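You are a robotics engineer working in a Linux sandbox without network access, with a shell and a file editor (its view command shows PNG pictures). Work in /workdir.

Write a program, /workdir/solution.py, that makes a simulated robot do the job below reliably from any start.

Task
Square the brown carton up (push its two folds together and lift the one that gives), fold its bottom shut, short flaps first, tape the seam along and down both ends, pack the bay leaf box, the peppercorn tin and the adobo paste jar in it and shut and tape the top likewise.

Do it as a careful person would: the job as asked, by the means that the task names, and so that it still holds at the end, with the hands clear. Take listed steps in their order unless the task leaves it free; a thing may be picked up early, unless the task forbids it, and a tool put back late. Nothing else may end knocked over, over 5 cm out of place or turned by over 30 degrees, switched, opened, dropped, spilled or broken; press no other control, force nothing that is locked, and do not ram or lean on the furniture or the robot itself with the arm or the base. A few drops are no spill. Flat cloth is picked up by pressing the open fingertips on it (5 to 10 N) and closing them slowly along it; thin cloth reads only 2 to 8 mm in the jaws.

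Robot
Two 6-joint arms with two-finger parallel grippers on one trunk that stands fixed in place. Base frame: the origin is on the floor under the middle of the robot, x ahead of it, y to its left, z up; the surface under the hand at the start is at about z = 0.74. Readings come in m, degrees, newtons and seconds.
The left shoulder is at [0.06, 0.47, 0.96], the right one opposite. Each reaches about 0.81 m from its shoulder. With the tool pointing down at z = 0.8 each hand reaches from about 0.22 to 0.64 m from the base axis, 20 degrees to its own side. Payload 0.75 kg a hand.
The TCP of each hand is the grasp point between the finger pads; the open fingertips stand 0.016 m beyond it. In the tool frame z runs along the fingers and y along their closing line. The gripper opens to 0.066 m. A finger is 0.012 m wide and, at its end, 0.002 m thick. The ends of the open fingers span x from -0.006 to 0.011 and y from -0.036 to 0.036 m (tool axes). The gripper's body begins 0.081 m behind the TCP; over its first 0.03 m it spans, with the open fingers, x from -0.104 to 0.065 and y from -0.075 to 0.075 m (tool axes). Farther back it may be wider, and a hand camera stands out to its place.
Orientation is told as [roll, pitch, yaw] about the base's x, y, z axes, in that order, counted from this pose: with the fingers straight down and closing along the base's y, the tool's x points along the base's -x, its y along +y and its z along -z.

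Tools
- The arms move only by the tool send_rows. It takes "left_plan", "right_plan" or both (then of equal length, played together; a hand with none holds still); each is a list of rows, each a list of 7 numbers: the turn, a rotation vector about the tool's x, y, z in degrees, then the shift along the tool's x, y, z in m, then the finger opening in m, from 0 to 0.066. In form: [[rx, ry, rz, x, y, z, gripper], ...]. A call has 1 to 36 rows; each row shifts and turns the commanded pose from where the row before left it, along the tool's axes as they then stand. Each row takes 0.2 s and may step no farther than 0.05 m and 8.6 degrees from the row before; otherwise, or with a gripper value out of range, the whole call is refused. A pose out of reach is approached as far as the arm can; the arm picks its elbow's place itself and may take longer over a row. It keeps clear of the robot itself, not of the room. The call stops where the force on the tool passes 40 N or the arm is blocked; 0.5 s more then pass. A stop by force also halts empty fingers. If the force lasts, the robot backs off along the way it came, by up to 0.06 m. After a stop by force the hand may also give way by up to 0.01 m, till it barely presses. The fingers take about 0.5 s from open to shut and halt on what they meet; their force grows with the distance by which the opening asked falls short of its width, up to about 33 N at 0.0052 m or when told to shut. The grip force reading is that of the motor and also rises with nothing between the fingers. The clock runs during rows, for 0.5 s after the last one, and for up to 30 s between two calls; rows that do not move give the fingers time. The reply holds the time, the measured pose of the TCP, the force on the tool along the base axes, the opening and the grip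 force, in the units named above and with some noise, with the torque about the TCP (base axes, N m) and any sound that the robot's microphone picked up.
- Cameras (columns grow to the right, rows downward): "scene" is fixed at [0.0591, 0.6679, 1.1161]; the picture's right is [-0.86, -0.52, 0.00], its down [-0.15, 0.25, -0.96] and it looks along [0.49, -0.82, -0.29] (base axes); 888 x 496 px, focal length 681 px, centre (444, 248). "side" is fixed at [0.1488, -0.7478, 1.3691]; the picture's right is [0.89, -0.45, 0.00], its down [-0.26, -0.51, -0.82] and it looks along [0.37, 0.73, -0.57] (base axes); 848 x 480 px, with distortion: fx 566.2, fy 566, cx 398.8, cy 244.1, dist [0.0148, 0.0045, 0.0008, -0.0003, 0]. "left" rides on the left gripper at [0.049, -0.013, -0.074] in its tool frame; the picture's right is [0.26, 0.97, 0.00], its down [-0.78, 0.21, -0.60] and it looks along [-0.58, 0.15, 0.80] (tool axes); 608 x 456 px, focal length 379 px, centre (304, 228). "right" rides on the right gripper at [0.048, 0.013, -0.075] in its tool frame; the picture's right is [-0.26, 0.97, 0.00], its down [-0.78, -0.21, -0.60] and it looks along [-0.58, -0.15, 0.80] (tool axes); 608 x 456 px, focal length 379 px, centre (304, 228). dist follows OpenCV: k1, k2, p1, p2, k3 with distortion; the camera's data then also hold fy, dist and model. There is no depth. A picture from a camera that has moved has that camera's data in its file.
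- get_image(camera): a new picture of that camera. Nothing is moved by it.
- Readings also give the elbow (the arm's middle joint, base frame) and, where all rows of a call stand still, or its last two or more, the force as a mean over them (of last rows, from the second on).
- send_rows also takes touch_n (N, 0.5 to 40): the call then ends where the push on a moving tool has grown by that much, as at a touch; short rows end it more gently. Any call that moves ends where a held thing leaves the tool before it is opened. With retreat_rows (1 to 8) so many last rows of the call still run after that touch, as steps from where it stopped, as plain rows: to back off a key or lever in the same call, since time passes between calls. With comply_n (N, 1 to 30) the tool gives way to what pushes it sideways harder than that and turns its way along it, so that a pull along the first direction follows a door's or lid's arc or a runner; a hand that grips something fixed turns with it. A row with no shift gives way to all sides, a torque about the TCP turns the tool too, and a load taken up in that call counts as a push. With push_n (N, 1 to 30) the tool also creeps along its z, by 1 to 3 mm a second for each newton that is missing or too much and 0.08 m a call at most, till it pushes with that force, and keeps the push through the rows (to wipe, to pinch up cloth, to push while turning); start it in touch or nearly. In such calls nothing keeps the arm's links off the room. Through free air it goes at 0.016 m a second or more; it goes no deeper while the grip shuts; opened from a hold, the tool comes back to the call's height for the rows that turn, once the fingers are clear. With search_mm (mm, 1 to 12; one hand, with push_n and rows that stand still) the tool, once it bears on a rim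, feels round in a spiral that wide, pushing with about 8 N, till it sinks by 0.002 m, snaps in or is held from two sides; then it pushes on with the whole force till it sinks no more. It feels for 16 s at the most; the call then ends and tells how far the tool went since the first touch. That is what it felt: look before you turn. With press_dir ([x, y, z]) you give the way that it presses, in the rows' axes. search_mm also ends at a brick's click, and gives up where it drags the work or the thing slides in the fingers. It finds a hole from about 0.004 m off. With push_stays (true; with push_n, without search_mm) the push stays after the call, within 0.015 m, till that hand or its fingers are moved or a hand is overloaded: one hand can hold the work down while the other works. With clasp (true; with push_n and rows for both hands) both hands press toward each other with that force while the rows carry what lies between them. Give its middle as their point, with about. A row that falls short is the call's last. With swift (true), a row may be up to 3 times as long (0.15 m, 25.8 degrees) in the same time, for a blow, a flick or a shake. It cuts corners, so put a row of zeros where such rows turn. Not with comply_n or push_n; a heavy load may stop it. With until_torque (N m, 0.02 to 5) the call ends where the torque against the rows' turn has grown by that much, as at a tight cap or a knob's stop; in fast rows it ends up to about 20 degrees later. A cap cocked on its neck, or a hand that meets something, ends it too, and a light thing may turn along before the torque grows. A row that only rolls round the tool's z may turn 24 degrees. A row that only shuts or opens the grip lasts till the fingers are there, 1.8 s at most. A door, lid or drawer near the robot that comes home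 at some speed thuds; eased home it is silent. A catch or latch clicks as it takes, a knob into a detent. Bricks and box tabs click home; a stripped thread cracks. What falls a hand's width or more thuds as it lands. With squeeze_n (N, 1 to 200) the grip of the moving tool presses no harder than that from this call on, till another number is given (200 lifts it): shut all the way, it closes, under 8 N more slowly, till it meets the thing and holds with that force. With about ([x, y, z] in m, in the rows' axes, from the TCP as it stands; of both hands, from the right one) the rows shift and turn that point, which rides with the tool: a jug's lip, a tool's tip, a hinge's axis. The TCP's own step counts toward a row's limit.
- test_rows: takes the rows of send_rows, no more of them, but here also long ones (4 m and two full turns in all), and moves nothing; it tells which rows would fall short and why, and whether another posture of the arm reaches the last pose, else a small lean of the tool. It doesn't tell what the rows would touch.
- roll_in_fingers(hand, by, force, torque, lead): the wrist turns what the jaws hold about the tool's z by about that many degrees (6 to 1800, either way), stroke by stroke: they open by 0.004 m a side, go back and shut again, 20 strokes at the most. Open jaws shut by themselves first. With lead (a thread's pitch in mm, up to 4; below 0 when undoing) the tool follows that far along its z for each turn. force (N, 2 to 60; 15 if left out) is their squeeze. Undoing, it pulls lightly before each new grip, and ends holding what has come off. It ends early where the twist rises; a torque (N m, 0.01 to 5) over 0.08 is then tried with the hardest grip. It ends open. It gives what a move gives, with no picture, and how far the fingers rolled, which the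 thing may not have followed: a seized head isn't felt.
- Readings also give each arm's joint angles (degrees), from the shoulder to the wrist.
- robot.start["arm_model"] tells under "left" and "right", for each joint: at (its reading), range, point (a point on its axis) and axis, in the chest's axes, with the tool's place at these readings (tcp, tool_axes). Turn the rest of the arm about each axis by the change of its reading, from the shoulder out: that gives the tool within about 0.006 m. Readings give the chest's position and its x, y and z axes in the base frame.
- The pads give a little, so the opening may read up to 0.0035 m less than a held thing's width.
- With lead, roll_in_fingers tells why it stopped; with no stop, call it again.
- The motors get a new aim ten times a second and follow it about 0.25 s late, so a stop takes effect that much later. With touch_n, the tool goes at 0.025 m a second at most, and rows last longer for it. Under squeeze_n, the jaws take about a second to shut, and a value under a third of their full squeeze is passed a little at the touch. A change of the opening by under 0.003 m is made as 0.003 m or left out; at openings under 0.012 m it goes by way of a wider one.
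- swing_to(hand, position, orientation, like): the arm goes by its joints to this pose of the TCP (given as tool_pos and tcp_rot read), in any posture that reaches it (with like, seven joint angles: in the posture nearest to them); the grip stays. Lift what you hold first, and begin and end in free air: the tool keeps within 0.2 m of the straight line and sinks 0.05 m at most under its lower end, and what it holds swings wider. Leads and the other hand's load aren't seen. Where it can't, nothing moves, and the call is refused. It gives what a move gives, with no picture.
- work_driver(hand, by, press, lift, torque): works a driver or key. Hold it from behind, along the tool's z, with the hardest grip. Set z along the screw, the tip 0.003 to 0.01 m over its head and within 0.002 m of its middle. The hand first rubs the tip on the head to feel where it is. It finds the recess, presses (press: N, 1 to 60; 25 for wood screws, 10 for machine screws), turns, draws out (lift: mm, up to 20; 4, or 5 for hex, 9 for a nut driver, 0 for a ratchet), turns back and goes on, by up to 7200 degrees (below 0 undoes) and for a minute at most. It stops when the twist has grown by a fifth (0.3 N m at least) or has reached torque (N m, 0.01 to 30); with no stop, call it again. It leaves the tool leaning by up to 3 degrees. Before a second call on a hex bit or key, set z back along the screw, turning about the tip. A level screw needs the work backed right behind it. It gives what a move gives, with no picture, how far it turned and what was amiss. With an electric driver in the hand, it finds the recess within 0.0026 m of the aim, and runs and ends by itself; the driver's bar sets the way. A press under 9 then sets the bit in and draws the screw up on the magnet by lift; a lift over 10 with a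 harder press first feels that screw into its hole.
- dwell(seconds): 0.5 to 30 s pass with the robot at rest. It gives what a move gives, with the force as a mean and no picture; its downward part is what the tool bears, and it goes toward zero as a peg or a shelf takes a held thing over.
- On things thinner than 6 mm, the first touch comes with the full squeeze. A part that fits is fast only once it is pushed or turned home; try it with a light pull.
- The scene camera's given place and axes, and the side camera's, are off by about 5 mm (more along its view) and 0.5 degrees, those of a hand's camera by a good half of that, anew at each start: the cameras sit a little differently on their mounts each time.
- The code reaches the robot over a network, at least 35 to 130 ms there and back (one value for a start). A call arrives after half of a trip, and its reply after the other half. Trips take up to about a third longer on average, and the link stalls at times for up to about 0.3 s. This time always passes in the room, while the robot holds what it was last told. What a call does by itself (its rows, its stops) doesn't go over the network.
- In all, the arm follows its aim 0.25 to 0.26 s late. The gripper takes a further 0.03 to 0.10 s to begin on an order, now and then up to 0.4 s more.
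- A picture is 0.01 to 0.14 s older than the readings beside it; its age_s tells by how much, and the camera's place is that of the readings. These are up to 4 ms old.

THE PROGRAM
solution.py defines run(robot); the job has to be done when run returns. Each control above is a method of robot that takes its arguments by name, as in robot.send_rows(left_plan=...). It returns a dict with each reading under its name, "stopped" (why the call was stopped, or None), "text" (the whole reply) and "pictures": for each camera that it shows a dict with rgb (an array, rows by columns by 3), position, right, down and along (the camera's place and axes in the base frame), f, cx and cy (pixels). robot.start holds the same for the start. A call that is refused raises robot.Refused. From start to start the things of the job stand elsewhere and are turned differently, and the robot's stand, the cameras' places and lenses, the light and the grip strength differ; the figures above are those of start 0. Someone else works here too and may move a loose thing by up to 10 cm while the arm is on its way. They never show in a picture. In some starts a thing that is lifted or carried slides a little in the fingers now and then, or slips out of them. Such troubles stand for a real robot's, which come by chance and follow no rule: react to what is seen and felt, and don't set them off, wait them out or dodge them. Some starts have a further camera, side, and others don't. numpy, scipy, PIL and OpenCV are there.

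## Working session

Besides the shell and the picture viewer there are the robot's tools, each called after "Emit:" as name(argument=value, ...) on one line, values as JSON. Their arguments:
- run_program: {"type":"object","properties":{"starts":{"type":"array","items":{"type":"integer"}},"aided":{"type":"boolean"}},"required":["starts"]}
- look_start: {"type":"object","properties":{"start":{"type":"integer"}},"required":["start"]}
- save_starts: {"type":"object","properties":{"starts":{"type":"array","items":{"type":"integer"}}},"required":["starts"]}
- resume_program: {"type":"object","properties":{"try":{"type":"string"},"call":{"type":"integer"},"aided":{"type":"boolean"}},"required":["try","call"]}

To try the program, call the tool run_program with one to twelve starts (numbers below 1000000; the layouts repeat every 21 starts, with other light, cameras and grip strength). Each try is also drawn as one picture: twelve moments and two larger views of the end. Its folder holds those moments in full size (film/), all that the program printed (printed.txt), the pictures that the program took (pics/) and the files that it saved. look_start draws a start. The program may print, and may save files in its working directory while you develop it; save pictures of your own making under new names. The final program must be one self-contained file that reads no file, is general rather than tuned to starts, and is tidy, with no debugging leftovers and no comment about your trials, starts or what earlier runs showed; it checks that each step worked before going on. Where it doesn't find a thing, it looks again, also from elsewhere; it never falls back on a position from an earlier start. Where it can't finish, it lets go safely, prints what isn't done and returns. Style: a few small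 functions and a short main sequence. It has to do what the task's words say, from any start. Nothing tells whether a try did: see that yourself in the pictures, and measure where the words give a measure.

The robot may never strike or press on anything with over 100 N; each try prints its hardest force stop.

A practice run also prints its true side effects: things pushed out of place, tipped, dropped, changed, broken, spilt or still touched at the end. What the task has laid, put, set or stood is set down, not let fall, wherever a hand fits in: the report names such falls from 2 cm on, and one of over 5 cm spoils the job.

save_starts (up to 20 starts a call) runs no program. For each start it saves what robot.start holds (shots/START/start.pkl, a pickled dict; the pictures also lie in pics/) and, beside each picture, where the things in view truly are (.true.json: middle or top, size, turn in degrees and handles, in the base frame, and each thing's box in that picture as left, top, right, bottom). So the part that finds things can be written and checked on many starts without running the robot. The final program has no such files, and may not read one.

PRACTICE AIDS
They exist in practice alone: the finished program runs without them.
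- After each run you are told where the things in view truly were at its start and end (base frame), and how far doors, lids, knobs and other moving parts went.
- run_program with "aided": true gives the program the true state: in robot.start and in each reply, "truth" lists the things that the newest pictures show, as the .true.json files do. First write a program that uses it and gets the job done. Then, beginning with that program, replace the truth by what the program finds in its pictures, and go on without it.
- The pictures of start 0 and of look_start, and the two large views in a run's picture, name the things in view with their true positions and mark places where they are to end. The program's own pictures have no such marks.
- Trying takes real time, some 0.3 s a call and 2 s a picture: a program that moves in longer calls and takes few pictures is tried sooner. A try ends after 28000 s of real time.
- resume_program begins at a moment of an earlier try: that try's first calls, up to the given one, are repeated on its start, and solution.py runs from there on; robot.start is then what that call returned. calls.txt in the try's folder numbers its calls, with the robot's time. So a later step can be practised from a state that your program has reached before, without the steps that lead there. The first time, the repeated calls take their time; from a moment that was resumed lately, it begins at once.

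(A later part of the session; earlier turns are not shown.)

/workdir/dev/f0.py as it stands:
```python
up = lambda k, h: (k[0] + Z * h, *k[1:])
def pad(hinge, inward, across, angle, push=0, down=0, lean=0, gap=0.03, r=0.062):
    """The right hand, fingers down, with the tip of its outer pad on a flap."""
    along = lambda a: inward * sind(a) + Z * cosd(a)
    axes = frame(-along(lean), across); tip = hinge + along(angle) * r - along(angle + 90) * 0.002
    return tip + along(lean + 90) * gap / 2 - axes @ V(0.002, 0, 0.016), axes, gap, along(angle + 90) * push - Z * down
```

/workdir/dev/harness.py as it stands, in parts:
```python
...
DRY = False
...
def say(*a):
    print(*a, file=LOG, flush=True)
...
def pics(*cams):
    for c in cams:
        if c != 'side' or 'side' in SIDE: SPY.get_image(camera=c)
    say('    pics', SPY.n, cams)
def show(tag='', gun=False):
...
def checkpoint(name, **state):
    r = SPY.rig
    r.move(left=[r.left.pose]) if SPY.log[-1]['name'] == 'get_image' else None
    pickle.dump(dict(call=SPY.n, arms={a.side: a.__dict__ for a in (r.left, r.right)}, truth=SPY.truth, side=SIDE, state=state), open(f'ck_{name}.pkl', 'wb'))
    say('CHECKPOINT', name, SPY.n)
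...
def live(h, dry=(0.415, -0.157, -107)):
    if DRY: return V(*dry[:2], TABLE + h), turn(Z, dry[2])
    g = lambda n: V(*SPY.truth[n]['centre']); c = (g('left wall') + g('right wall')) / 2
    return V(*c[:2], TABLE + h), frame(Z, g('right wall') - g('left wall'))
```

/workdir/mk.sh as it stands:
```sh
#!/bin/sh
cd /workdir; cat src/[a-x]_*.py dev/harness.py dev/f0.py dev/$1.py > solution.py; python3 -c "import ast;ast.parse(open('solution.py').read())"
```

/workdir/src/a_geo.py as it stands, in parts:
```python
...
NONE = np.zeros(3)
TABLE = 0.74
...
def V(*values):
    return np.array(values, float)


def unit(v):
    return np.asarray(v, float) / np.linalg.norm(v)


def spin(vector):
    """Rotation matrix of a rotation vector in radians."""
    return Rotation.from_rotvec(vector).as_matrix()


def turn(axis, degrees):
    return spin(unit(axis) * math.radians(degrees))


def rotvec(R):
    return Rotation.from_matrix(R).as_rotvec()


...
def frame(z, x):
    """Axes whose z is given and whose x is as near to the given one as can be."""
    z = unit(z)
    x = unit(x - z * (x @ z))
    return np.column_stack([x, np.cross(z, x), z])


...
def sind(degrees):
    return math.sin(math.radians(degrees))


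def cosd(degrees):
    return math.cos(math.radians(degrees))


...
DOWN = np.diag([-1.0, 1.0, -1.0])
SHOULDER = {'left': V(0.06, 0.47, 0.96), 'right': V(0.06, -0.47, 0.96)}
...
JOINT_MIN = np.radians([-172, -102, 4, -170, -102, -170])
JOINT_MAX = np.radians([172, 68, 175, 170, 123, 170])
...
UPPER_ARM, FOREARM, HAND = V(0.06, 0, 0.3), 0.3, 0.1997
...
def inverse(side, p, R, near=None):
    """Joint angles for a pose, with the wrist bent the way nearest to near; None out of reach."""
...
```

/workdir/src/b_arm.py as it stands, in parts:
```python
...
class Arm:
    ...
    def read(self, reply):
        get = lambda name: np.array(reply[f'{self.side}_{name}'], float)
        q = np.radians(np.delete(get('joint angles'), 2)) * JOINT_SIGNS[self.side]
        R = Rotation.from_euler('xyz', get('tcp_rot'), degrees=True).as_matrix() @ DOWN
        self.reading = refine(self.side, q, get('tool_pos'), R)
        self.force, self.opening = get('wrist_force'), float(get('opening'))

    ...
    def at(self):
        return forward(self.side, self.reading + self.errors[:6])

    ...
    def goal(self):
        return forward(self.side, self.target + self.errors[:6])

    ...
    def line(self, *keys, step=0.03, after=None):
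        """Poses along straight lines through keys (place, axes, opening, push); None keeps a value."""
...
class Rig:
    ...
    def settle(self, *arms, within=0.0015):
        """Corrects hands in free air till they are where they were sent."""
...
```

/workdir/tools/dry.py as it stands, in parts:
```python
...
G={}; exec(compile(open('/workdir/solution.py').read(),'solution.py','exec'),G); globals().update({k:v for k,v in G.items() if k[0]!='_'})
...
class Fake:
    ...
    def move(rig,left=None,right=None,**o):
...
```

```bash
cd /workdir; cat > tools/gunreach.py <<'E'
exec(open('/workdir/src/a_geo.py').read())
np.set_printoptions(precision=3, suppress=True, linewidth=170)
ROLLER = V(0.136, -0.056, 0)
def hand(p, s, phi, lean, gx):
    Q = frame(np.cross(Z, s), s * cosd(phi) + Z * sind(phi)); Rg = frame(X * sind(lean) - Z * cosd(lean), -X)
    return p + Q @ (V(gx, -0.02, 0) - ROLLER), Q @ Rg
def raw(side, p, R, s):
    global JOINT_MIN, JOINT_MAX
    a, b = JOINT_MIN, JOINT_MAX; JOINT_MIN, JOINT_MAX = a * 0 - 9, b * 0 + 9
    q = inverse(side, p, R, V(0, 0, 1.5, 0, s * 30, 0)); JOINT_MIN, JOINT_MAX = a, b
    return q
if __name__ == '__main__':
  for C, yaw, top in (((0.424, -0.163), -108, 0.177), ((0.42, -0.2), -90, 0.177), ((0.42, -0.2), -60, 0.177), ((0.42, -0.2), -90, 0.105)):
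    for lean, gx in ((55, -0.07), (35, -0.055)):
        u = turn(Z, yaw) @ X; s = -u; print(C, yaw, top, lean)
        for a, z, phi in ((0.125, -0.05, -70), (0.11, 0.015, -80), (0, 0.015, -90), (-0.11, 0.015, -110), (-0.125, -0.04, -138)):
            p, R = hand(V(*C, TABLE + top + z) + u * a, s, phi, lean, gx); w = p - R[:, 2] * HAND; q = raw('right', p, R, 1)
            print('   ', a, phi, 'wrist', w, 'span %.3f' % np.linalg.norm(w - SHOULDER['right']), None if q is None else np.degrees(q).round())
E
python3 tools/gunreach.py
```

```text
(0.424, -0.163) -108 0.177 55
    0.125 -70 wrist [ 0.227 -0.399  1.202] span 0.302 [  23.  -34.  131.  -14.   44. -126.]
    0.11 -80 wrist [ 0.25  -0.327  1.29 ] span 0.407 [  37.  -23.  107.  -25.   69. -118.]
    0 -90 wrist [ 0.304 -0.162  1.302] span 0.521 [  52.    7.   73.  -33.   87. -112.]
    -0.11 -110 wrist [0.378 0.065 1.292] span 0.705 None
    -0.125 -138 wrist [0.431 0.23  1.151] span 0.815 None
(0.424, -0.163) -108 0.177 35
    0.125 -70 wrist [ 0.187 -0.363  1.142] span 0.246 [ 40. -34. 143. -63.  42. -73.]
    0.11 -80 wrist [ 0.207 -0.301  1.227] span 0.348 [ 49. -25. 121. -54.  62. -91.]
    0 -90 wrist [ 0.257 -0.147  1.238] span 0.470 [ 59.   4.  90. -55.  77. -95.]
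    -0.11 -110 wrist [0.324 0.059 1.231] span 0.651 None
    -0.125 -138 wrist [0.37  0.199 1.108] span 0.752 None
(0.42, -0.2) -90 0.177 55
    0.125 -70 wrist [ 0.305 -0.485  1.202] span 0.345 [ -4. -20. 122.  26.  46. 170.]
    0.11 -80 wrist [ 0.305 -0.41   1.29 ] span 0.415 [  14.  -20.  105.    0.   59. -163.]
    0 -90 wrist [ 0.305 -0.236  1.302] span 0.481 [  44.   -3.   86.  -25.   72. -134.]
    -0.11 -110 wrist [0.305 0.003 1.292] span 0.627 None
    -0.125 -138 wrist [0.305 0.176 1.151] span 0.717 None
(0.42, -0.2) -90 0.177 35
    0.125 -70 wrist [ 0.256 -0.463  1.142] span 0.268 [   2.  -27.  139. -138.  -15.  -23.]
    0.11 -80 wrist [ 0.256 -0.399  1.227] span 0.339 [  20.  -28.  123.  -21.   32. -143.]
    0 -90 wrist [ 0.256 -0.236  1.238] span 0.413 [  50.  -10.  105.  -50.   55. -111.]
    -0.11 -110 wrist [ 0.256 -0.019  1.231] span 0.562 [  66.   28.   55.  -56.   85. -125.]
    -0.125 -138 wrist [0.256 0.128 1.108] span 0.647 None
(0.42, -0.2) -60 0.177 55
    0.125 -70 wrist [ 0.463 -0.504  1.202] span 0.472 [ -5.   9.  89.  38.  65. 140.]
    0.11 -80 wrist [ 0.426 -0.439  1.29 ] span 0.493 [  5.   2.  82.  24.  68. 155.]
    0 -90 wrist [ 0.339 -0.288  1.302] span 0.477 [  33.   -5.   88.   -2.   62. -177.]
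    -0.11 -110 wrist [ 0.22  -0.082  1.292] span 0.535 [  68.   13.   67.  -35.   82. -149.]
    -0.125 -138 wrist [0.133 0.068 1.151] span 0.576 [  82.   41.   48.  -57.   98. -149.]
(0.42, -0.2) -60 0.177 35
    0.125 -70 wrist [ 0.41  -0.51   1.142] span 0.396 [ -6.   3. 110.  66.  45. 114.]
    0.11 -80 wrist [ 0.378 -0.454  1.227] span 0.415 [  3.  -7. 105.  44.  41. 135.]
    0 -90 wrist [ 0.296 -0.313  1.238] span 0.397 [  34.  -14.  109.   -6.   30. -173.]
    -0.11 -110 wrist [ 0.188 -0.125  1.231] span 0.457 [  70.    2.   93.  -54.   57. -131.]
    -0.125 -138 wrist [0.114 0.002 1.108] span 0.498 [  83.   27.   81.  -71.   75. -130.]
(0.42, -0.2) -90 0.105 55
    0.125 -70 wrist [ 0.305 -0.485  1.13 ] span 0.299 [ -4. -15. 132.  36.  33. 158.]
    0.11 -80 wrist [ 0.305 -0.41   1.218] span 0.361 [  14.  -20.  118.    0.   45. -163.]
    0 -90 wrist [ 0.305 -0.236  1.23 ] span 0.433 [  44.   -4.  100.  -27.   60. -127.]
    -0.11 -110 wrist [0.305 0.003 1.22 ] span 0.592 [  63.   41.   36.  -40.  100. -132.]
    -0.125 -138 wrist [0.305 0.176 1.079] span 0.701 None
(0.42, -0.2) -90 0.105 35
    0.125 -70 wrist [ 0.256 -0.463  1.07 ] span 0.225 [   2.  -17.  148.  -53.  -12. -109.]
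    0.11 -80 wrist [ 0.256 -0.399  1.155] span 0.286 [  20.  -25.  135.  -36.   18. -126.]
    0 -90 wrist [ 0.256 -0.236  1.166] span 0.368 [ 50.  -7. 116. -60.  47. -96.]
    -0.11 -110 wrist [ 0.256 -0.019  1.159] span 0.531 [  66.   28.   69.  -58.   78. -113.]
    -0.125 -138 wrist [0.256 0.128 1.036] span 0.634 None
```

```bash
cd /workdir; cat >> dev/f0.py <<'E'
ROLLER = V(0.136, -0.056, 0); BLADE = V(0.125, -0.030, 0); GRASP = V(-0.048, -0.02, 0)
def gun_in_hand(R, lean=38):
    """Axes and origin of the gun in the tool's frame."""
    if DRY: G = frame(X * sind(lean) - Z * cosd(lean), -X).T; return -G @ GRASP, G
    t = SPY.truth['red tape gun']; p, A = R.at; a, b = A.T @ (V(*t['centre']) - p), A.T @ (V(*t['handles'][0]) - p)
    d = unit(a - b); z = unit(np.cross(d, Y)); G = frame(z, d) @ turn(Z, -math.degrees(math.atan2(18, 93.5)))
    say('    gun in hand', a, 'lean %.1f skew %.1f' % (math.degrees(math.atan2(G[2, 0], -G[0, 0])), math.degrees(math.asin(G[1, 0]))), 'roller', a + G @ ROLLER, t['call'] == SPY.n)
    return a, G
E
cat > dev/e15.py <<'E'
RESUME = ('041_start10', 'held')
def main(rig, L, R, rim, S):
    pics('side'); rim, S = live(0.177, (0.424, -0.163, -108)); W = lambda a, b, z: rim + S @ V(a, b, z)
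    Rt = S @ frame(-Z, -Y); k = lambda z, F=0: (W(0.06, 0.022, z) - Rt @ V(0.002, 0, 0.016), Rt, 0, -Z * F)
    rig.move(right=R.line(k(0.05), k(0.002, 9), step=0.015)); show('press')
    rim1, S1 = V(0.40, -0.225, rim[2]), turn(Z, -78); w = rotvec(S1 @ S.T)
    def carried(pose, t, share, F):
        p, A, g, f = pose; T = spin(w * t); tip = p + A[:, 2] * 0.016; A1 = spin(w * t * share) @ A
        return rim + (rim1 - rim) * t + T @ (tip - rim) - A1[:, 2] * 0.016, A1, g, -Z * F
    l0, r0 = L.pose, R.pose
    for part in np.linspace(0, 1, 19)[1:].reshape(3, 6):
        rig.move(left=[carried(l0, t, 0.5, 13) for t in part], right=[carried(r0, t, 1, 9) for t in part]); show('drag')
    rig.move(right=R.line((R.goal[0], None, None, NONE), (R.goal[0] + Z * 0.1,), step=0.015)); show('off')
    pics('side'); rim, S = live(0.177, (0.40, -0.225, -78)); say(rim, S[:, 0], S.T @ (L.at[0] + L.at[1][:, 2] * 0.016 - rim))
    G0 = turn(Z, -9); g0 = V(0.456, -0.462, 0.769); Rg = G0 @ DOWN; p = g0 + G0 @ GRASP
    rig.move(right=R.line((R.goal[0] + V(0, -0.15, 0),), (p + Z * 0.12, Rg, 0.045), (p + Z * 0.04,))); rig.settle(R)
    rig.move(right=R.line((p,), step=0.012)); rig.settle(R); rig.move(right=R.line((None, None, 0), (None,), (None,))); show('shut', 1)
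    tip = p + G0 @ V(0.19, 0, 0)
    R.load = (0.25, NONE)
    rig.move(right=[(tip + G0 @ V(-0.19 * cosd(a), 0, 0.19 * sind(a)), Rg, 0, NONE) for a in range(4, 41, 4)]); R.load = (0.48, V(-0.055, 0.015, 0.04))
    rig.move(right=R.line((R.goal[0] + Z * 0.1,), step=0.015)); pics('side'); show('lifted', 1); gun_in_hand(R)
    checkpoint('gun', rim=rim, S=S)
E
./mk.sh e15; python3 tools/dry.py 10 v | cut -c1-90
```

```text
224 611 r span 0.562 wx 0.43 wz 1.13 54>88 10>-0 105>73 142>51 min|j5| 73 jump 7
225 618 l span 0.552 wx 0.40 wz 1.07 59>64 -42>-38 45>37 62>53 min|j5| 37 jump 2
225 618 r span 0.473 wx 0.43 wz 1.13 88>90 -0>-0 73>72 51>39 min|j5| 72 jump 2
226 618 l span 0.541 wx 0.37 wz 1.07 64>67 -38>-30 37>31 53>41 min|j5| 31 jump 2
226 618 r span 0.466 wx 0.43 wz 1.13 90>92 0>0 72>71 39>27 min|j5| 71 jump 2
227 618 l span 0.538 wx 0.33 wz 1.07 67>66 -30>-17 31>28 41>23 min|j5| 28 jump 3
227 618 r span 0.461 wx 0.43 wz 1.13 92>94 0>0 71>71 27>15 min|j5| 71 jump 2
228 619 r span 0.503 wx 0.44 wz 1.13 94>79 0>0 71>89 15>15 min|j5| 71 jump 3
230 622 r span 0.493 wx 0.41 wz 1.01 79>121 0>0 89>42 15>8 min|j5| 42 jump 5
231 623 r span 0.348 wx 0.41 wz 0.97 121>122 0>0 42>35 8>8 min|j5| 35 jump 2
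232 623 r span 0.346 wx 0.41 wz 0.97 122>122 0>-0 35>35 8>8 min|j5| 35 jump 0
233 626 r span 0.411 wx 0.41 wz 0.98 122>106 0>0 35>61 8>7 min|j5| 35 jump 3
234 627 r span 0.453 wx 0.45 wz 1.11 106>95 0>-0 61>79 7>7 min|j5| 61 jump 3
236 566 l span 0.538 wx 0.33 wz 1.07 66>66 -17>-17 28>28 23>23 min|j5| 28 jump 0
10 CHECKPOINT gun 237 22.5
```

```bash
cd /workdir && ls && cat mk.sh lg last && wc -l src/* dev/*.py tools/*.py && cat src/a_geo.py src/b_arm.py
```

```text
calib1.pkl
dev
last
lg
mk.sh
pics
runs
shots
solution.py
src
start0
tools
view
#!/bin/sh
cd /workdir; cat src/[a-x]_*.py dev/harness.py dev/f0.py dev/$1.py > solution.py; python3 -c "import ast;ast.parse(open('solution.py').read())"
#!/bin/sh
cd /workdir; d=$(ls -d runs/*${1:-start}* | tail -1); echo $d; sed -e 's/ o0//g' $d/log.txt | cut -c1-${2:-190}
#!/bin/sh
# last N cols width : montage of the last N pictures of the newest run
cd /workdir; python3 tools/montage.py view/a.png ${2:-2} ${3:-600} $(ls $(ls -d runs/*${4:-start}* | tail -1)/pics/*.png | tail -$1)
   150 src/a_geo.py
   144 src/b_arm.py
   192 src/c_see.py
    40 src/d_survey.py
    51 dev/core.py
   105 dev/drv.py
    40 dev/drv0.py
    24 dev/e1.py
    21 dev/e10.py
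    10 dev/e11.py
    25 dev/e12.py
    14 dev/e13.py
    27 dev/e14.py
    22 dev/e15.py
    26 dev/e2.py
    19 dev/e3.py
    72 dev/e4.py
    31 dev/e5.py
    16 dev/e6.py
    41 dev/e7.py
    31 dev/e8.py
    24 dev/e9.py
    14 dev/f0.py
    66 dev/harness.py
    17 dev/lib0.py
    62 tools/calib1.py
    35 tools/calib2.py
    26 tools/calib3.py
    19 tools/calib4.py
    32 tools/common.py
    50 tools/dry.py
    18 tools/gunreach.py
    24 tools/lagfit.py
    30 tools/lagfit2.py
     8 tools/layouts.py
    32 tools/lib.py
    15 tools/montage.py
    45 tools/pickviews.py
    29 tools/plotlay.py
    21 tools/servo1.py
    15 tools/stiff.py
  1683 total
import math

import cv2
import numpy as np
from scipy.ndimage import map_coordinates
from scipy.optimize import least_squares
from scipy.spatial.transform import Rotation

X, Y, Z = np.eye(3)
NONE = np.zeros(3)
TABLE = 0.74
OPEN = 0.066


class Trouble(Exception):
    """A step cannot be finished."""


# ---------------------------------------------------------------- geometry

def V(*values):
    return np.array(values, float)


def unit(v):
    return np.asarray(v, float) / np.linalg.norm(v)


def spin(vector):
    """Rotation matrix of a rotation vector in radians."""
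    return Rotation.from_rotvec(vector).as_matrix()


def turn(axis, degrees):
    return spin(unit(axis) * math.radians(degrees))


def rotvec(R):
    return Rotation.from_matrix(R).as_rotvec()


def angle_between(A, B):
    return math.degrees(math.acos(min(1, max(-1, (np.sum(A * B) - 1) / 2))))


def frame(z, x):
    """Axes whose z is given and whose x is as near to the given one as can be."""
    z = unit(z)
    x = unit(x - z * (x @ z))
    return np.column_stack([x, np.cross(z, x), z])


def rx(a):
    c, s = math.cos(a), math.sin(a)
    return np.array([[1, 0, 0], [0, c, -s], [0, s, c]])


def ry(a):
    c, s = math.cos(a), math.sin(a)
    return np.array([[c, 0, s], [0, 1, 0], [-s, 0, c]])


def rz(a):
    c, s = math.cos(a), math.sin(a)
    return np.array([[c, -s, 0], [s, c, 0], [0, 0, 1]])


def sind(degrees):
    return math.sin(math.radians(degrees))


def cosd(degrees):
    return math.cos(math.radians(degrees))


# ---------------------------------------------------------------- kinematics

DOWN = np.diag([-1.0, 1.0, -1.0])
SHOULDER = {'left': V(0.06, 0.47, 0.96), 'right': V(0.06, -0.47, 0.96)}
JOINT_SIGNS = {'left': V(-1, 1, 1, -1, 1, -1), 'right': V(1, 1, 1, 1, 1, 1)}
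JOINT_MIN = np.radians([-172, -102, 4, -170, -102, -170])
JOINT_MAX = np.radians([172, 68, 175, 170, 123, 170])
STIFFNESS = V(80, 160, 280, 85, 250, 13)
UPPER_ARM, FOREARM, HAND = V(0.06, 0, 0.3), 0.3, 0.1997
FLANGE = np.array([[0, 0, 1.0], [0, 1, 0], [-1, 0, 0]])


def chain(side, q):
    """The tool's place and axes, and a point on each joint's axis with its direction."""
    R1 = rz(q[0])
    R3 = R1 @ ry(q[1] + q[2] - math.pi / 2)
    R4 = R3 @ rx(q[3])
    R6 = R4 @ ry(q[4]) @ rx(q[5])
    shoulder = SHOULDER[side]
    elbow = shoulder + R1 @ ry(q[1]) @ UPPER_ARM
    wrist = elbow + R3[:, 0] * FOREARM
    points = np.array([shoulder, shoulder, elbow, wrist, wrist, wrist])
    axes = np.array([Z, R1[:, 1], R1[:, 1], R3[:, 0], R4[:, 1], R6[:, 0]])
    return wrist + R6[:, 0] * HAND, R6 @ FLANGE, points, axes


def pointing(azimuth, tilt, roll=0):
    """Tool axes: tilted from straight down toward an azimuth, then rolled about the fingers."""
    return turn(Z, azimuth) @ turn(Y, -tilt) @ DOWN @ turn(Z, roll)


def forward(side, q):
    return chain(side, q)[:2]


def jacobian(side, q):
    p, _, points, axes = chain(side, q)
    return np.vstack([np.cross(axes, p - points).T, axes.T])


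def inverse(side, p, R, near=None):
    """Joint angles for a pose, with the wrist bent the way nearest to near; None out of reach."""
    d = p - R[:, 2] * HAND - SHOULDER[side]
    span, upper = np.linalg.norm(d), np.linalg.norm(UPPER_ARM)
    if not 0.1 < span < upper + FOREARM - 0.004:
        return None
    crank = math.atan2(UPPER_ARM[0], UPPER_ARM[2])
    rise = math.acos((upper ** 2 + span ** 2 - FOREARM ** 2) / (2 * upper * span))
    bend = math.acos((span ** 2 - upper ** 2 - FOREARM ** 2) / (2 * upper * FOREARM))
    arm = [math.atan2(d[1], d[0]), math.atan2(math.hypot(d[0], d[1]), d[2]) - rise - crank, bend + crank]
    M = (rz(arm[0]) @ ry(arm[1] + arm[2] - math.pi / 2)).T @ R @ FLANGE.T
    ways = [V(*arm, math.atan2(s * M[1, 0], -s * M[2, 0]), s * math.acos(min(1, max(-1, M[0, 0]))),
              math.atan2(s * M[0, 1], s * M[0, 2])) for s in (1, -1)]
    q = ways[0] if near is None else min(ways, key=lambda way: np.abs(way - near).sum())
    return q if np.all(q > JOINT_MIN) and np.all(q < JOINT_MAX) else None


def refine(side, q, p, R):
    """Joint angles close to q that agree with a finely measured pose."""
    p0, R0 = forward(side, q)
    J = jacobian(side, q) * V(1, 1, 1, 0.1, 0.1, 0.1)[:, None]
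    return q + np.linalg.solve(J.T @ J + 1e-4 * np.eye(6), J.T @ np.r_[p - p0, 0.1 * rotvec(R @ R0.T)])


def lag(side, q, way):
    """How far the soft joints stay behind their aim: sag under the links' weight, and friction."""
    _, R, points, axes = chain(side, q)
    load = np.zeros(6)
    for joint, centre, mass in ((1, points[1:3].mean(0), 0.8), (2, points[2:4].mean(0), 0.75),
                                (5, points[3] + 0.09 * R[:, 2], 0.7)):
        load[:joint + 1] += (axes * np.cross(centre - points, -9.81 * mass * Z)).sum(1)[:joint + 1]
    friction = V(0.1, 0.25 + 0.085 * abs(load[1]), 0.45, 0.33, 0.3, 0.25)
    return np.radians(V(0, 0.13, 0.1, 0.4, 0.35, 0) * load - way * friction)


# ---------------------------------------------------------------- arms

class Arm:
    """One arm. Poses are true ones: the errors of the readings are allowed for."""

    def __init__(self, side, reply):
        self.side = side
        self.errors = np.zeros(12)      # joint offsets, then shift and turn of the camera on its mount
        self.way = np.zeros(6)          # the direction in which each joint last moved
        self.trim = np.zeros(6)         # how much each joint was measured to lag beyond the model
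        self.grip, self.push = OPEN, np.zeros(3)
        self.load = (0.0, np.zeros(3))  # mass in the hand, and its centre in the tool's frame
        self.read(reply)
        self.aim = (forward(side, self.reading)[0] + V(0.001, 0, 0.0055), DOWN)
        self.target = self.reading.copy()

    def read(self, reply):
        get = lambda name: np.array(reply[f'{self.side}_{name}'], float)
        q = np.radians(np.delete(get('joint angles'), 2)) * JOINT_SIGNS[self.side]
        R = Rotation.from_euler('xyz', get('tcp_rot'), degrees=True).as_matrix() @ DOWN
        self.reading = refine(self.side, q, get('tool_pos'), R)
        self.force, self.opening = get('wrist_force'), float(get('opening'))

    @property
    def at(self):
        return forward(self.side, self.reading + self.errors[:6])

    @property
    def goal(self):
        return forward(self.side, self.target + self.errors[:6])

    @property
    def pose(self):
        return (*self.goal, self.grip, self.push)

    def solve(self, p, R, near=None):
        q = inverse(self.side, p, R, self.target + self.errors[:6] if near is None else near)
        if q is None:
            raise Trouble(f'the {self.side} hand cannot reach {np.round(p, 3)}')
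        return q

    def strain(self):
        """How far the soft joints give under the hand's push and load."""
        weight = 9.81 * self.load[0] * Z
        wrench = np.r_[self.push + weight, np.cross(self.goal[1] @ self.load[1], weight)]
        return jacobian(self.side, self.target).T @ wrench / STIFFNESS

    def command(self):
        return forward(self.side, self.target - lag(self.side, self.target, self.way) - self.trim + self.strain())

    def row(self, p, R, grip, push):
        """The row that takes the commanded pose to where it must be for the hand to push so at p, R."""
        q = self.solve(p, R) - self.errors[:6]
        self.way = np.clip(self.way + (q - self.target) / math.radians(0.4), -1, 1)
        self.target, self.grip, self.push = q, grip, push
        (p, R), (p0, R0) = self.command(), self.aim
        twist, shift = np.degrees(rotvec(R0.T @ R)), R0.T @ (p - p0)
        twist *= min(1, 8.5 / (np.linalg.norm(twist) + 1e-9))
        shift *= min(1, 0.049 / (np.linalg.norm(shift) + 1e-9))
        self.aim = (p0 + R0 @ shift, R0 @ spin(np.radians(twist)))
        return [float(value) for value in (*twist, *shift, grip)]

    def halted(self):
        """After a stop the commanded pose is the measured one."""
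        self.target, self.push = self.reading.copy(), np.zeros(3)
        self.trim[:] = 0
        self.aim = self.command()

    def line(self, *keys, step=0.03, after=None):
        """Poses along straight lines through keys (place, axes, opening, push); None keeps a value."""
        poses = list(after or [])
        for key in keys:
            p0, R0, _, f0 = last = poses[-1] if poses else self.pose
            p1, R1, grip, f1 = (old if new is None else new for new, old in zip((*key, None, None, None), last))
            twist = rotvec(R0.T @ R1)
            n = math.ceil(max(np.linalg.norm(p1 - p0) / step, angle_between(R0, R1) / 6.5,
                              np.linalg.norm(f1 - f0) / 4, 1) - 1e-6)
            poses += [(p0 + (p1 - p0) * t, R0 @ spin(twist * t), grip, f0 + (f1 - f0) * t)
                      for t in np.arange(1, n + 1) / n]
        return poses

    def swing(self, p, R, grip=None, near=None):
        """Poses along an even move of the joints."""
        q0, q1 = self.target + self.errors[:6], self.solve(p, R, near)
        fine = [forward(self.side, q0 + (q1 - q0) * t) for t in np.linspace(0, 1, 41)]
        pace = [max(np.linalg.norm(a[0] - b[0]) / 0.035, angle_between(a[1], b[1]) / 7) for a, b in zip(fine, fine[1:])]
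        n = max(1, math.ceil(max(pace) * 40))
        return [(*forward(self.side, q0 + (q1 - q0) * i / n), self.grip if grip is None else grip, NONE)
                for i in range(1, n + 1)]


class Rig:
    """Both arms and their cameras."""

    def __init__(self, robot):
        self.robot = robot
        self.left, self.right = Arm('left', robot.start), Arm('right', robot.start)

    def move(self, left=None, right=None, **options):
        """Plays lists of poses; returns why they were stopped, or None."""
        paths = {arm: path for arm, path in ((self.left, left), (self.right, right)) if path}
        count = max(map(len, paths.values()))
        for first in range(0, count, 36):
            rows = range(first, min(count, first + 36))
            plans = {arm.side + '_plan': [arm.row(*path[min(i, len(path) - 1)]) for i in rows]
                     for arm, path in paths.items()}
            reply = self.robot.send_rows(**plans, **options)
            self.left.read(reply)
            self.right.read(reply)
            if reply['stopped']:
                for arm in paths:
                    arm.halted()
                return reply['stopped']
        return None

    def reposture(self, arm, p, R, near):
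        """Goes to a pose in the posture nearest to near, also with the wrist bent the other way."""
        q = arm.solve(p, R, near) - arm.errors[:6]
        arm.target, arm.way, arm.push = q, np.sign(q - arm.target), NONE
        arm.aim = p, R = arm.command()
        reply = self.robot.swing_to(
            hand=arm.side, position=p.tolist(), like=np.insert(np.degrees(q * JOINT_SIGNS[arm.side]), 2, 0).tolist(),
            orientation=Rotation.from_matrix(R @ DOWN).as_euler('xyz', degrees=True).tolist())
        arm.read(reply)

    def settle(self, *arms, within=0.0015):
        """Corrects hands in free air till they are where they were sent."""
        for _ in range(3):
            again = {}
            for arm in arms:
                if np.linalg.norm(arm.goal[0] - arm.at[0]) > within:
                    miss = arm.reading - arm.target
                    wrong = np.abs(miss) > np.radians([0.08, 0.08, 0.08, 0.3, 0.15, 0.6])
                    arm.trim += miss * wrong
                    arm.way[wrong] = -np.sign(miss[wrong])
                    again[arm.side] = [arm.pose]
            if not again:
                break
            self.move(**again)

    def look(self, arm):
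        return View(arm, self.robot.get_image(camera=arm.side)['pictures'][arm.side])
```

```bash
cd /workdir && cat dev/harness.py dev/f0.py dev/e15.py
```

```text
import os, pickle, time, traceback
np.set_printoptions(precision=4, suppress=True, linewidth=170)
START = int(os.getcwd().split('start')[-1].split('_')[0])
DRY = False
LOG = open('log.txt', 'w')
def say(*a):
    print(*a, file=LOG, flush=True)
class Spy:
    def __init__(s, robot, first=0):
        s.robot = robot; s.start = robot.start; s.Refused = robot.Refused; s.n = first; s.log = []; s.truth = {}; s.rig = None; s.rep = robot.start; s.note('start', {}, robot.start)
    def note(s, name, kw, rep):
        for t in rep.get('truth', []): s.truth[t['name'].replace('brown carton ', '')] = dict(t, call=s.n)
        if 'left_tool_pos' in rep: s.rep = rep
        arms = {a.side: pickle.loads(pickle.dumps(a.__dict__)) for a in (s.rig.left, s.rig.right)} if s.rig else None
        s.log.append(dict(call=s.n, name=name, kw={k: v for k, v in kw.items() if 'plan' not in k}, arms=arms,
                          rep={k: ({c: {a: b for a, b in p.items() if a != 'rgb'} for c, p in v.items()} if k == 'pictures' else v) for k, v in rep.items()}))
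        if name not in ('start', 'get_image'):
            for line in rep['text'].split('\n'):
                if line.strip() and not line.startswith(('t:', 'left_', 'right_', 'chest', 'left joints', 'right joints', 'truth', 'stops so far')): say('    call', s.n, line[:230])
    def __getattr__(s, name):
        def call(**kw):
            rep = getattr(s.robot, name)(**kw); s.n += 1; s.note(name, kw, rep); return rep
        return call
def pics(*cams):
    for c in cams:
        if c != 'side' or 'side' in SIDE: SPY.get_image(camera=c)
    say('    pics', SPY.n, cams)
def show(tag='', gun=False):
    T = SPY.truth; g = lambda n: T.get(n, {}).get('now'); c = T.get('brown carton', {}); r = SPY.rig
    f = lambda v: '/'.join('-' if x is None else f'{x:.0f}' for x in v)
    out = [f"[{SPY.n}] {tag} t={SPY.rep['t']:.0f}"] + [f"{a.side[0]}:e{f((a.at[0] - a.goal[0]) * 1000)} F{f(a.force)} o{a.opening * 1000:.0f}" + (f' J{f(np.degrees(a.reading - a.target))}' if np.abs(a.reading - a.target).max() > 0.1 else '') for a in (r.left, r.right)]
    out += ['w', g('left wall'), 'b', f([g(n + ' bottom flap') for n in ('left', 'right', 'front', 'back')]), 't', f([g(n + ' top flap') for n in ('left', 'right', 'front', 'back')]), f(V(*c.get('centre', (0, 0, 0))) * 1000), f([c.get('yaw'), c.get('tilt')])]
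    if gun and 'red tape gun' in T:
        t = T['red tape gun']; p, R = r.right.at
        a, b = R.T @ (V(*t['centre']) - p), R.T @ (V(*t['handles'][0]) - p) if 'handles' in t else V(0, 0, 0)
        out += ['| gun', t['centre'], t['yaw'], t['tilt'], 'in hand', f(a * 1000), f(b * 1000), 'old' if t['call'] != SPY.n else '', 'M', SPY.rep['right_moment']]
    say(*out)
def checkpoint(name, **state):
    r = SPY.rig
    r.move(left=[r.left.pose]) if SPY.log[-1]['name'] == 'get_image' else None
    pickle.dump(dict(call=SPY.n, arms={a.side: a.__dict__ for a in (r.left, r.right)}, truth=SPY.truth, side=SIDE, state=state), open(f'ck_{name}.pkl', 'wb'))
    say('CHECKPOINT', name, SPY.n)
def run(robot):
    global SPY, SIDE
    ck = pickle.load(open(f'/workdir/runs/{RESUME[0]}/ck_{RESUME[1]}.pkl', 'rb')) if RESUME else None
    SPY = Spy(robot, ck['call'] if ck else 0); rig = SPY.rig = Rig(SPY); SIDE = ck['side'] if ck else list(robot.start['pictures'])
    if ck:
        SPY.truth = {**ck['truth'], **SPY.truth}
        for a in (rig.left, rig.right):
            a.__dict__.update(ck['arms'][a.side])
            if RESUME[0] < '021': a.trim[:] = 0
    try: main(rig, rig.left, rig.right, **(ck['state'] if ck else {}))
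    except Exception: say(traceback.format_exc()); print(traceback.format_exc()[-300:])
    finally: pickle.dump(SPY.log, open('log.pkl', 'wb'))
RESUME = None
def carton():
    T = SPY.truth; c = T['brown carton']; B = turn(Z, c['yaw']); return V(*c['centre'][:2], TABLE), B
def box_truth():
    """Centre of the box from its walls."""
    T = SPY.truth; new = [n for n in ('brown carton', 'back wall', 'left wall', 'right wall') if T[n]['call'] == SPY.n]
    c = lambda n: V(*T[n]['centre']); say('   ', new, *[c(n) for n in ('brown carton', 'back wall', 'left wall', 'right wall')])
    return (c('left wall') + c('right wall')) / 2, unit(c('right wall') - c('left wall'))
def live(h, dry=(0.415, -0.157, -107)):
    if DRY: return V(*dry[:2], TABLE + h), turn(Z, dry[2])
    g = lambda n: V(*SPY.truth[n]['centre']); c = (g('left wall') + g('right wall')) / 2
    return V(*c[:2], TABLE + h), frame(Z, g('right wall') - g('left wall'))
up = lambda k, h: (k[0] + Z * h, *k[1:])
def pad(hinge, inward, across, angle, push=0, down=0, lean=0, gap=0.03, r=0.062):
    """The right hand, fingers down, with the tip of its outer pad on a flap."""
    along = lambda a: inward * sind(a) + Z * cosd(a)
    axes = frame(-along(lean), across); tip = hinge + along(angle) * r - along(angle + 90) * 0.002
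    return tip + along(lean + 90) * gap / 2 - axes @ V(0.002, 0, 0.016), axes, gap, along(angle + 90) * push - Z * down
ROLLER = V(0.136, -0.056, 0); BLADE = V(0.125, -0.030, 0); GRASP = V(-0.048, -0.02, 0)
def gun_in_hand(R, lean=38):
    """Axes and origin of the gun in the tool's frame."""
    if DRY: G = frame(X * sind(lean) - Z * cosd(lean), -X).T; return -G @ GRASP, G
    t = SPY.truth['red tape gun']; p, A = R.at; a, b = A.T @ (V(*t['centre']) - p), A.T @ (V(*t['handles'][0]) - p)
    d = unit(a - b); z = unit(np.cross(d, Y)); G = frame(z, d) @ turn(Z, -math.degrees(math.atan2(18, 93.5)))
    say('    gun in hand', a, 'lean %.1f skew %.1f' % (math.degrees(math.atan2(G[2, 0], -G[0, 0])), math.degrees(math.asin(G[1, 0]))), 'roller', a + G @ ROLLER, t['call'] == SPY.n)
    return a, G
RESUME = ('041_start10', 'held')
def main(rig, L, R, rim, S):
    pics('side'); rim, S = live(0.177, (0.424, -0.163, -108)); W = lambda a, b, z: rim + S @ V(a, b, z)
    Rt = S @ frame(-Z, -Y); k = lambda z, F=0: (W(0.06, 0.022, z) - Rt @ V(0.002, 0, 0.016), Rt, 0, -Z * F)
    rig.move(right=R.line(k(0.05), k(0.002, 9), step=0.015)); show('press')
    rim1, S1 = V(0.40, -0.225, rim[2]), turn(Z, -78); w = rotvec(S1 @ S.T)
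    def carried(pose, t, share, F):
        p, A, g, f = pose; T = spin(w * t); tip = p + A[:, 2] * 0.016; A1 = spin(w * t * share) @ A
        return rim + (rim1 - rim) * t + T @ (tip - rim) - A1[:, 2] * 0.016, A1, g, -Z * F
    l0, r0 = L.pose, R.pose
    for part in np.linspace(0, 1, 19)[1:].reshape(3, 6):
        rig.move(left=[carried(l0, t, 0.5, 13) for t in part], right=[carried(r0, t, 1, 9) for t in part]); show('drag')
    rig.move(right=R.line((R.goal[0], None, None, NONE), (R.goal[0] + Z * 0.1,), step=0.015)); show('off')
    pics('side'); rim, S = live(0.177, (0.40, -0.225, -78)); say(rim, S[:, 0], S.T @ (L.at[0] + L.at[1][:, 2] * 0.016 - rim))
    G0 = turn(Z, -9); g0 = V(0.456, -0.462, 0.769); Rg = G0 @ DOWN; p = g0 + G0 @ GRASP
    rig.move(right=R.line((R.goal[0] + V(0, -0.15, 0),), (p + Z * 0.12, Rg, 0.045), (p + Z * 0.04,))); rig.settle(R)
    rig.move(right=R.line((p,), step=0.012)); rig.settle(R); rig.move(right=R.line((None, None, 0), (None,), (None,))); show('shut', 1)
    tip = p + G0 @ V(0.19, 0, 0)
    R.load = (0.25, NONE)
    rig.move(right=[(tip + G0 @ V(-0.19 * cosd(a), 0, 0.19 * sind(a)), Rg, 0, NONE) for a in range(4, 41, 4)]); R.load = (0.48, V(-0.055, 0.015, 0.04))
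    rig.move(right=R.line((R.goal[0] + Z * 0.1,), step=0.015)); pics('side'); show('lifted', 1); gun_in_hand(R)
    checkpoint('gun', rim=rim, S=S)
```

Emit:
resume_program(try="041_start10", call=223, aided=true)

```text
start 10: the program ran to its end; ended at 377 s after 17 calls; force stops 0; side effects: parcel back bottom is still touched; parcel front bottom is still touched; parcel gun is still touched; picture: runs/042_start10/film.png
truly, at the start (base frame, m): brown carton middle [0.423, -0.038, 0.742], turned -91.0 degrees; bay leaf box middle [0.579, 0.196, 0.762], turned -166.0 degrees; brown carton inside top [0.379, -0.037, 0.818], turned -91.0 degrees; peppercorn tin middle [0.565, 0.275, 0.764], turned -170.0 degrees; adobo paste jar middle [0.55, 0.353, 0.764], turned -170.0 degrees; pink tray middle [0.565, 0.275, 0.747], turned -170.0 degrees; brown carton left bottom flap middle [0.339, -0.001, 0.748], turned to 0.0 degrees (shut 90.0, open 0.0); brown carton front bottom flap middle [0.335, -0.036, 0.742], turned to 0.0 degrees (shut 90.0, open 0.0); brown carton left wall middle [0.424, -0.003, 0.748], turned to 2.0 degrees (shut 90.0, open 0.0); brown carton back bottom flap middle [0.332, -0.186, 0.751], turned to 0.0 degrees (shut 90.0, open 0.0); brown carton right bottom flap middle [0.335, -0.221, 0.744], turned to -0.0 degrees (shut 90.0, open 0.0); brown carton back wall middle [0.421, -0.188, 0.751], turned to 178.0 degrees (shut 90.0, open 0.0); brown carton left top flap middle [0.509, -0.004, 0.748], turned to 0.0 degrees (shut 90.0, open 0.0); brown carton right wall middle [0.42, -0.223, 0.744], turned to 2.0 degrees (shut 90.0, open 0.0); brown carton front top flap middle [0.512, -0.039, 0.742], turned to 0.0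 degrees (shut 90.0, open 0.0); brown carton back top flap middle [0.51, -0.189, 0.751], turned to 0.0 degrees (shut 90.0, open 0.0)
truly, at the end (base frame, m): brown carton middle [0.329, -0.194, 0.866], turned -98.0 degrees; bay leaf box middle [0.579, 0.196, 0.762], turned -166.0 degrees; brown carton inside top [0.405, -0.205, 0.911], turned -98.0 degrees; peppercorn tin middle [0.565, 0.275, 0.764], turned -170.0 degrees; adobo paste jar middle [0.55, 0.353, 0.764], turned -170.0 degrees; brown carton left bottom flap middle [0.414, -0.135, 0.913], turned to 90.0 degrees (shut 90.0, open 0.0); brown carton left wall middle [0.421, -0.098, 0.866], turned to 87.4 degrees (shut 90.0, open 0.0); red tape gun middle [0.494, -0.475, 0.953], turned -9.0 degrees; brown carton front bottom flap middle [0.367, -0.2, 0.917], turned to 90.3 degrees (shut 90.0, open 0.0); brown carton back bottom flap middle [0.443, -0.217, 0.917], turned to 90.3 degrees (shut 90.0, open 0.0); brown carton back wall middle [0.481, -0.222, 0.866], turned to 92.6 degrees (shut 90.0, open 0.0); brown carton left top flap middle [0.421, -0.098, 0.781], turned to 0.0 degrees (shut 90.0, open 0.0); brown carton right bottom flap middle [0.396, -0.282, 0.913], turned to 90.0 degrees (shut 90.0, open 0.0); brown carton front top flap middle [0.332, -0.195, 0.778], turned to 4.1 degrees (shut 90.0, open 0.0); brown carton back top flap middle [0.481, -0.222, 0.778], turned to -0.1 degrees (shut 90.0, open 0.0); brown carton right wall middle [0.39, -0.319, 0.866], turned to 87.4 degrees (shut 90.0, open 0.0)
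truly, parts that move: brown carton left bottom flap turns from 90 (shut) to 0 (open) degrees: 0 at the start, 0 to 90 on the way, 90 at the end; brown carton front bottom flap turns from 90 (shut) to 0 (open) degrees: 0 at the start, 0 to 90.3 on the way, 90.3 at the end; brown carton left wall turns from 90 (shut) to 0 (open) degrees: 2 at the start, 2 to 89.9 on the way, 87.4 at the end; brown carton back bottom flap turns from 90 (shut) to 0 (open) degrees: 0 at the start, 0 to 90.3 on the way, 90.3 at the end; brown carton right bottom flap turns from 90 (shut) to 0 (open) degrees: -0 at the start, -0 to 90 on the way, 90 at the end; brown carton back wall turns from 90 (shut) to 0 (open) degrees: 178 at the start, 90.1 to 178 on the way, 92.6 at the end; brown carton left top flap turns from 90 (shut) to 0 (open) degrees: 0 at the start, 0 to 0 on the way, 0 at the end; brown carton right wall turns from 90 (shut) to 0 (open) degrees: 2 at the start, 2 to 89.9 on the way, 87.4 at the end
```

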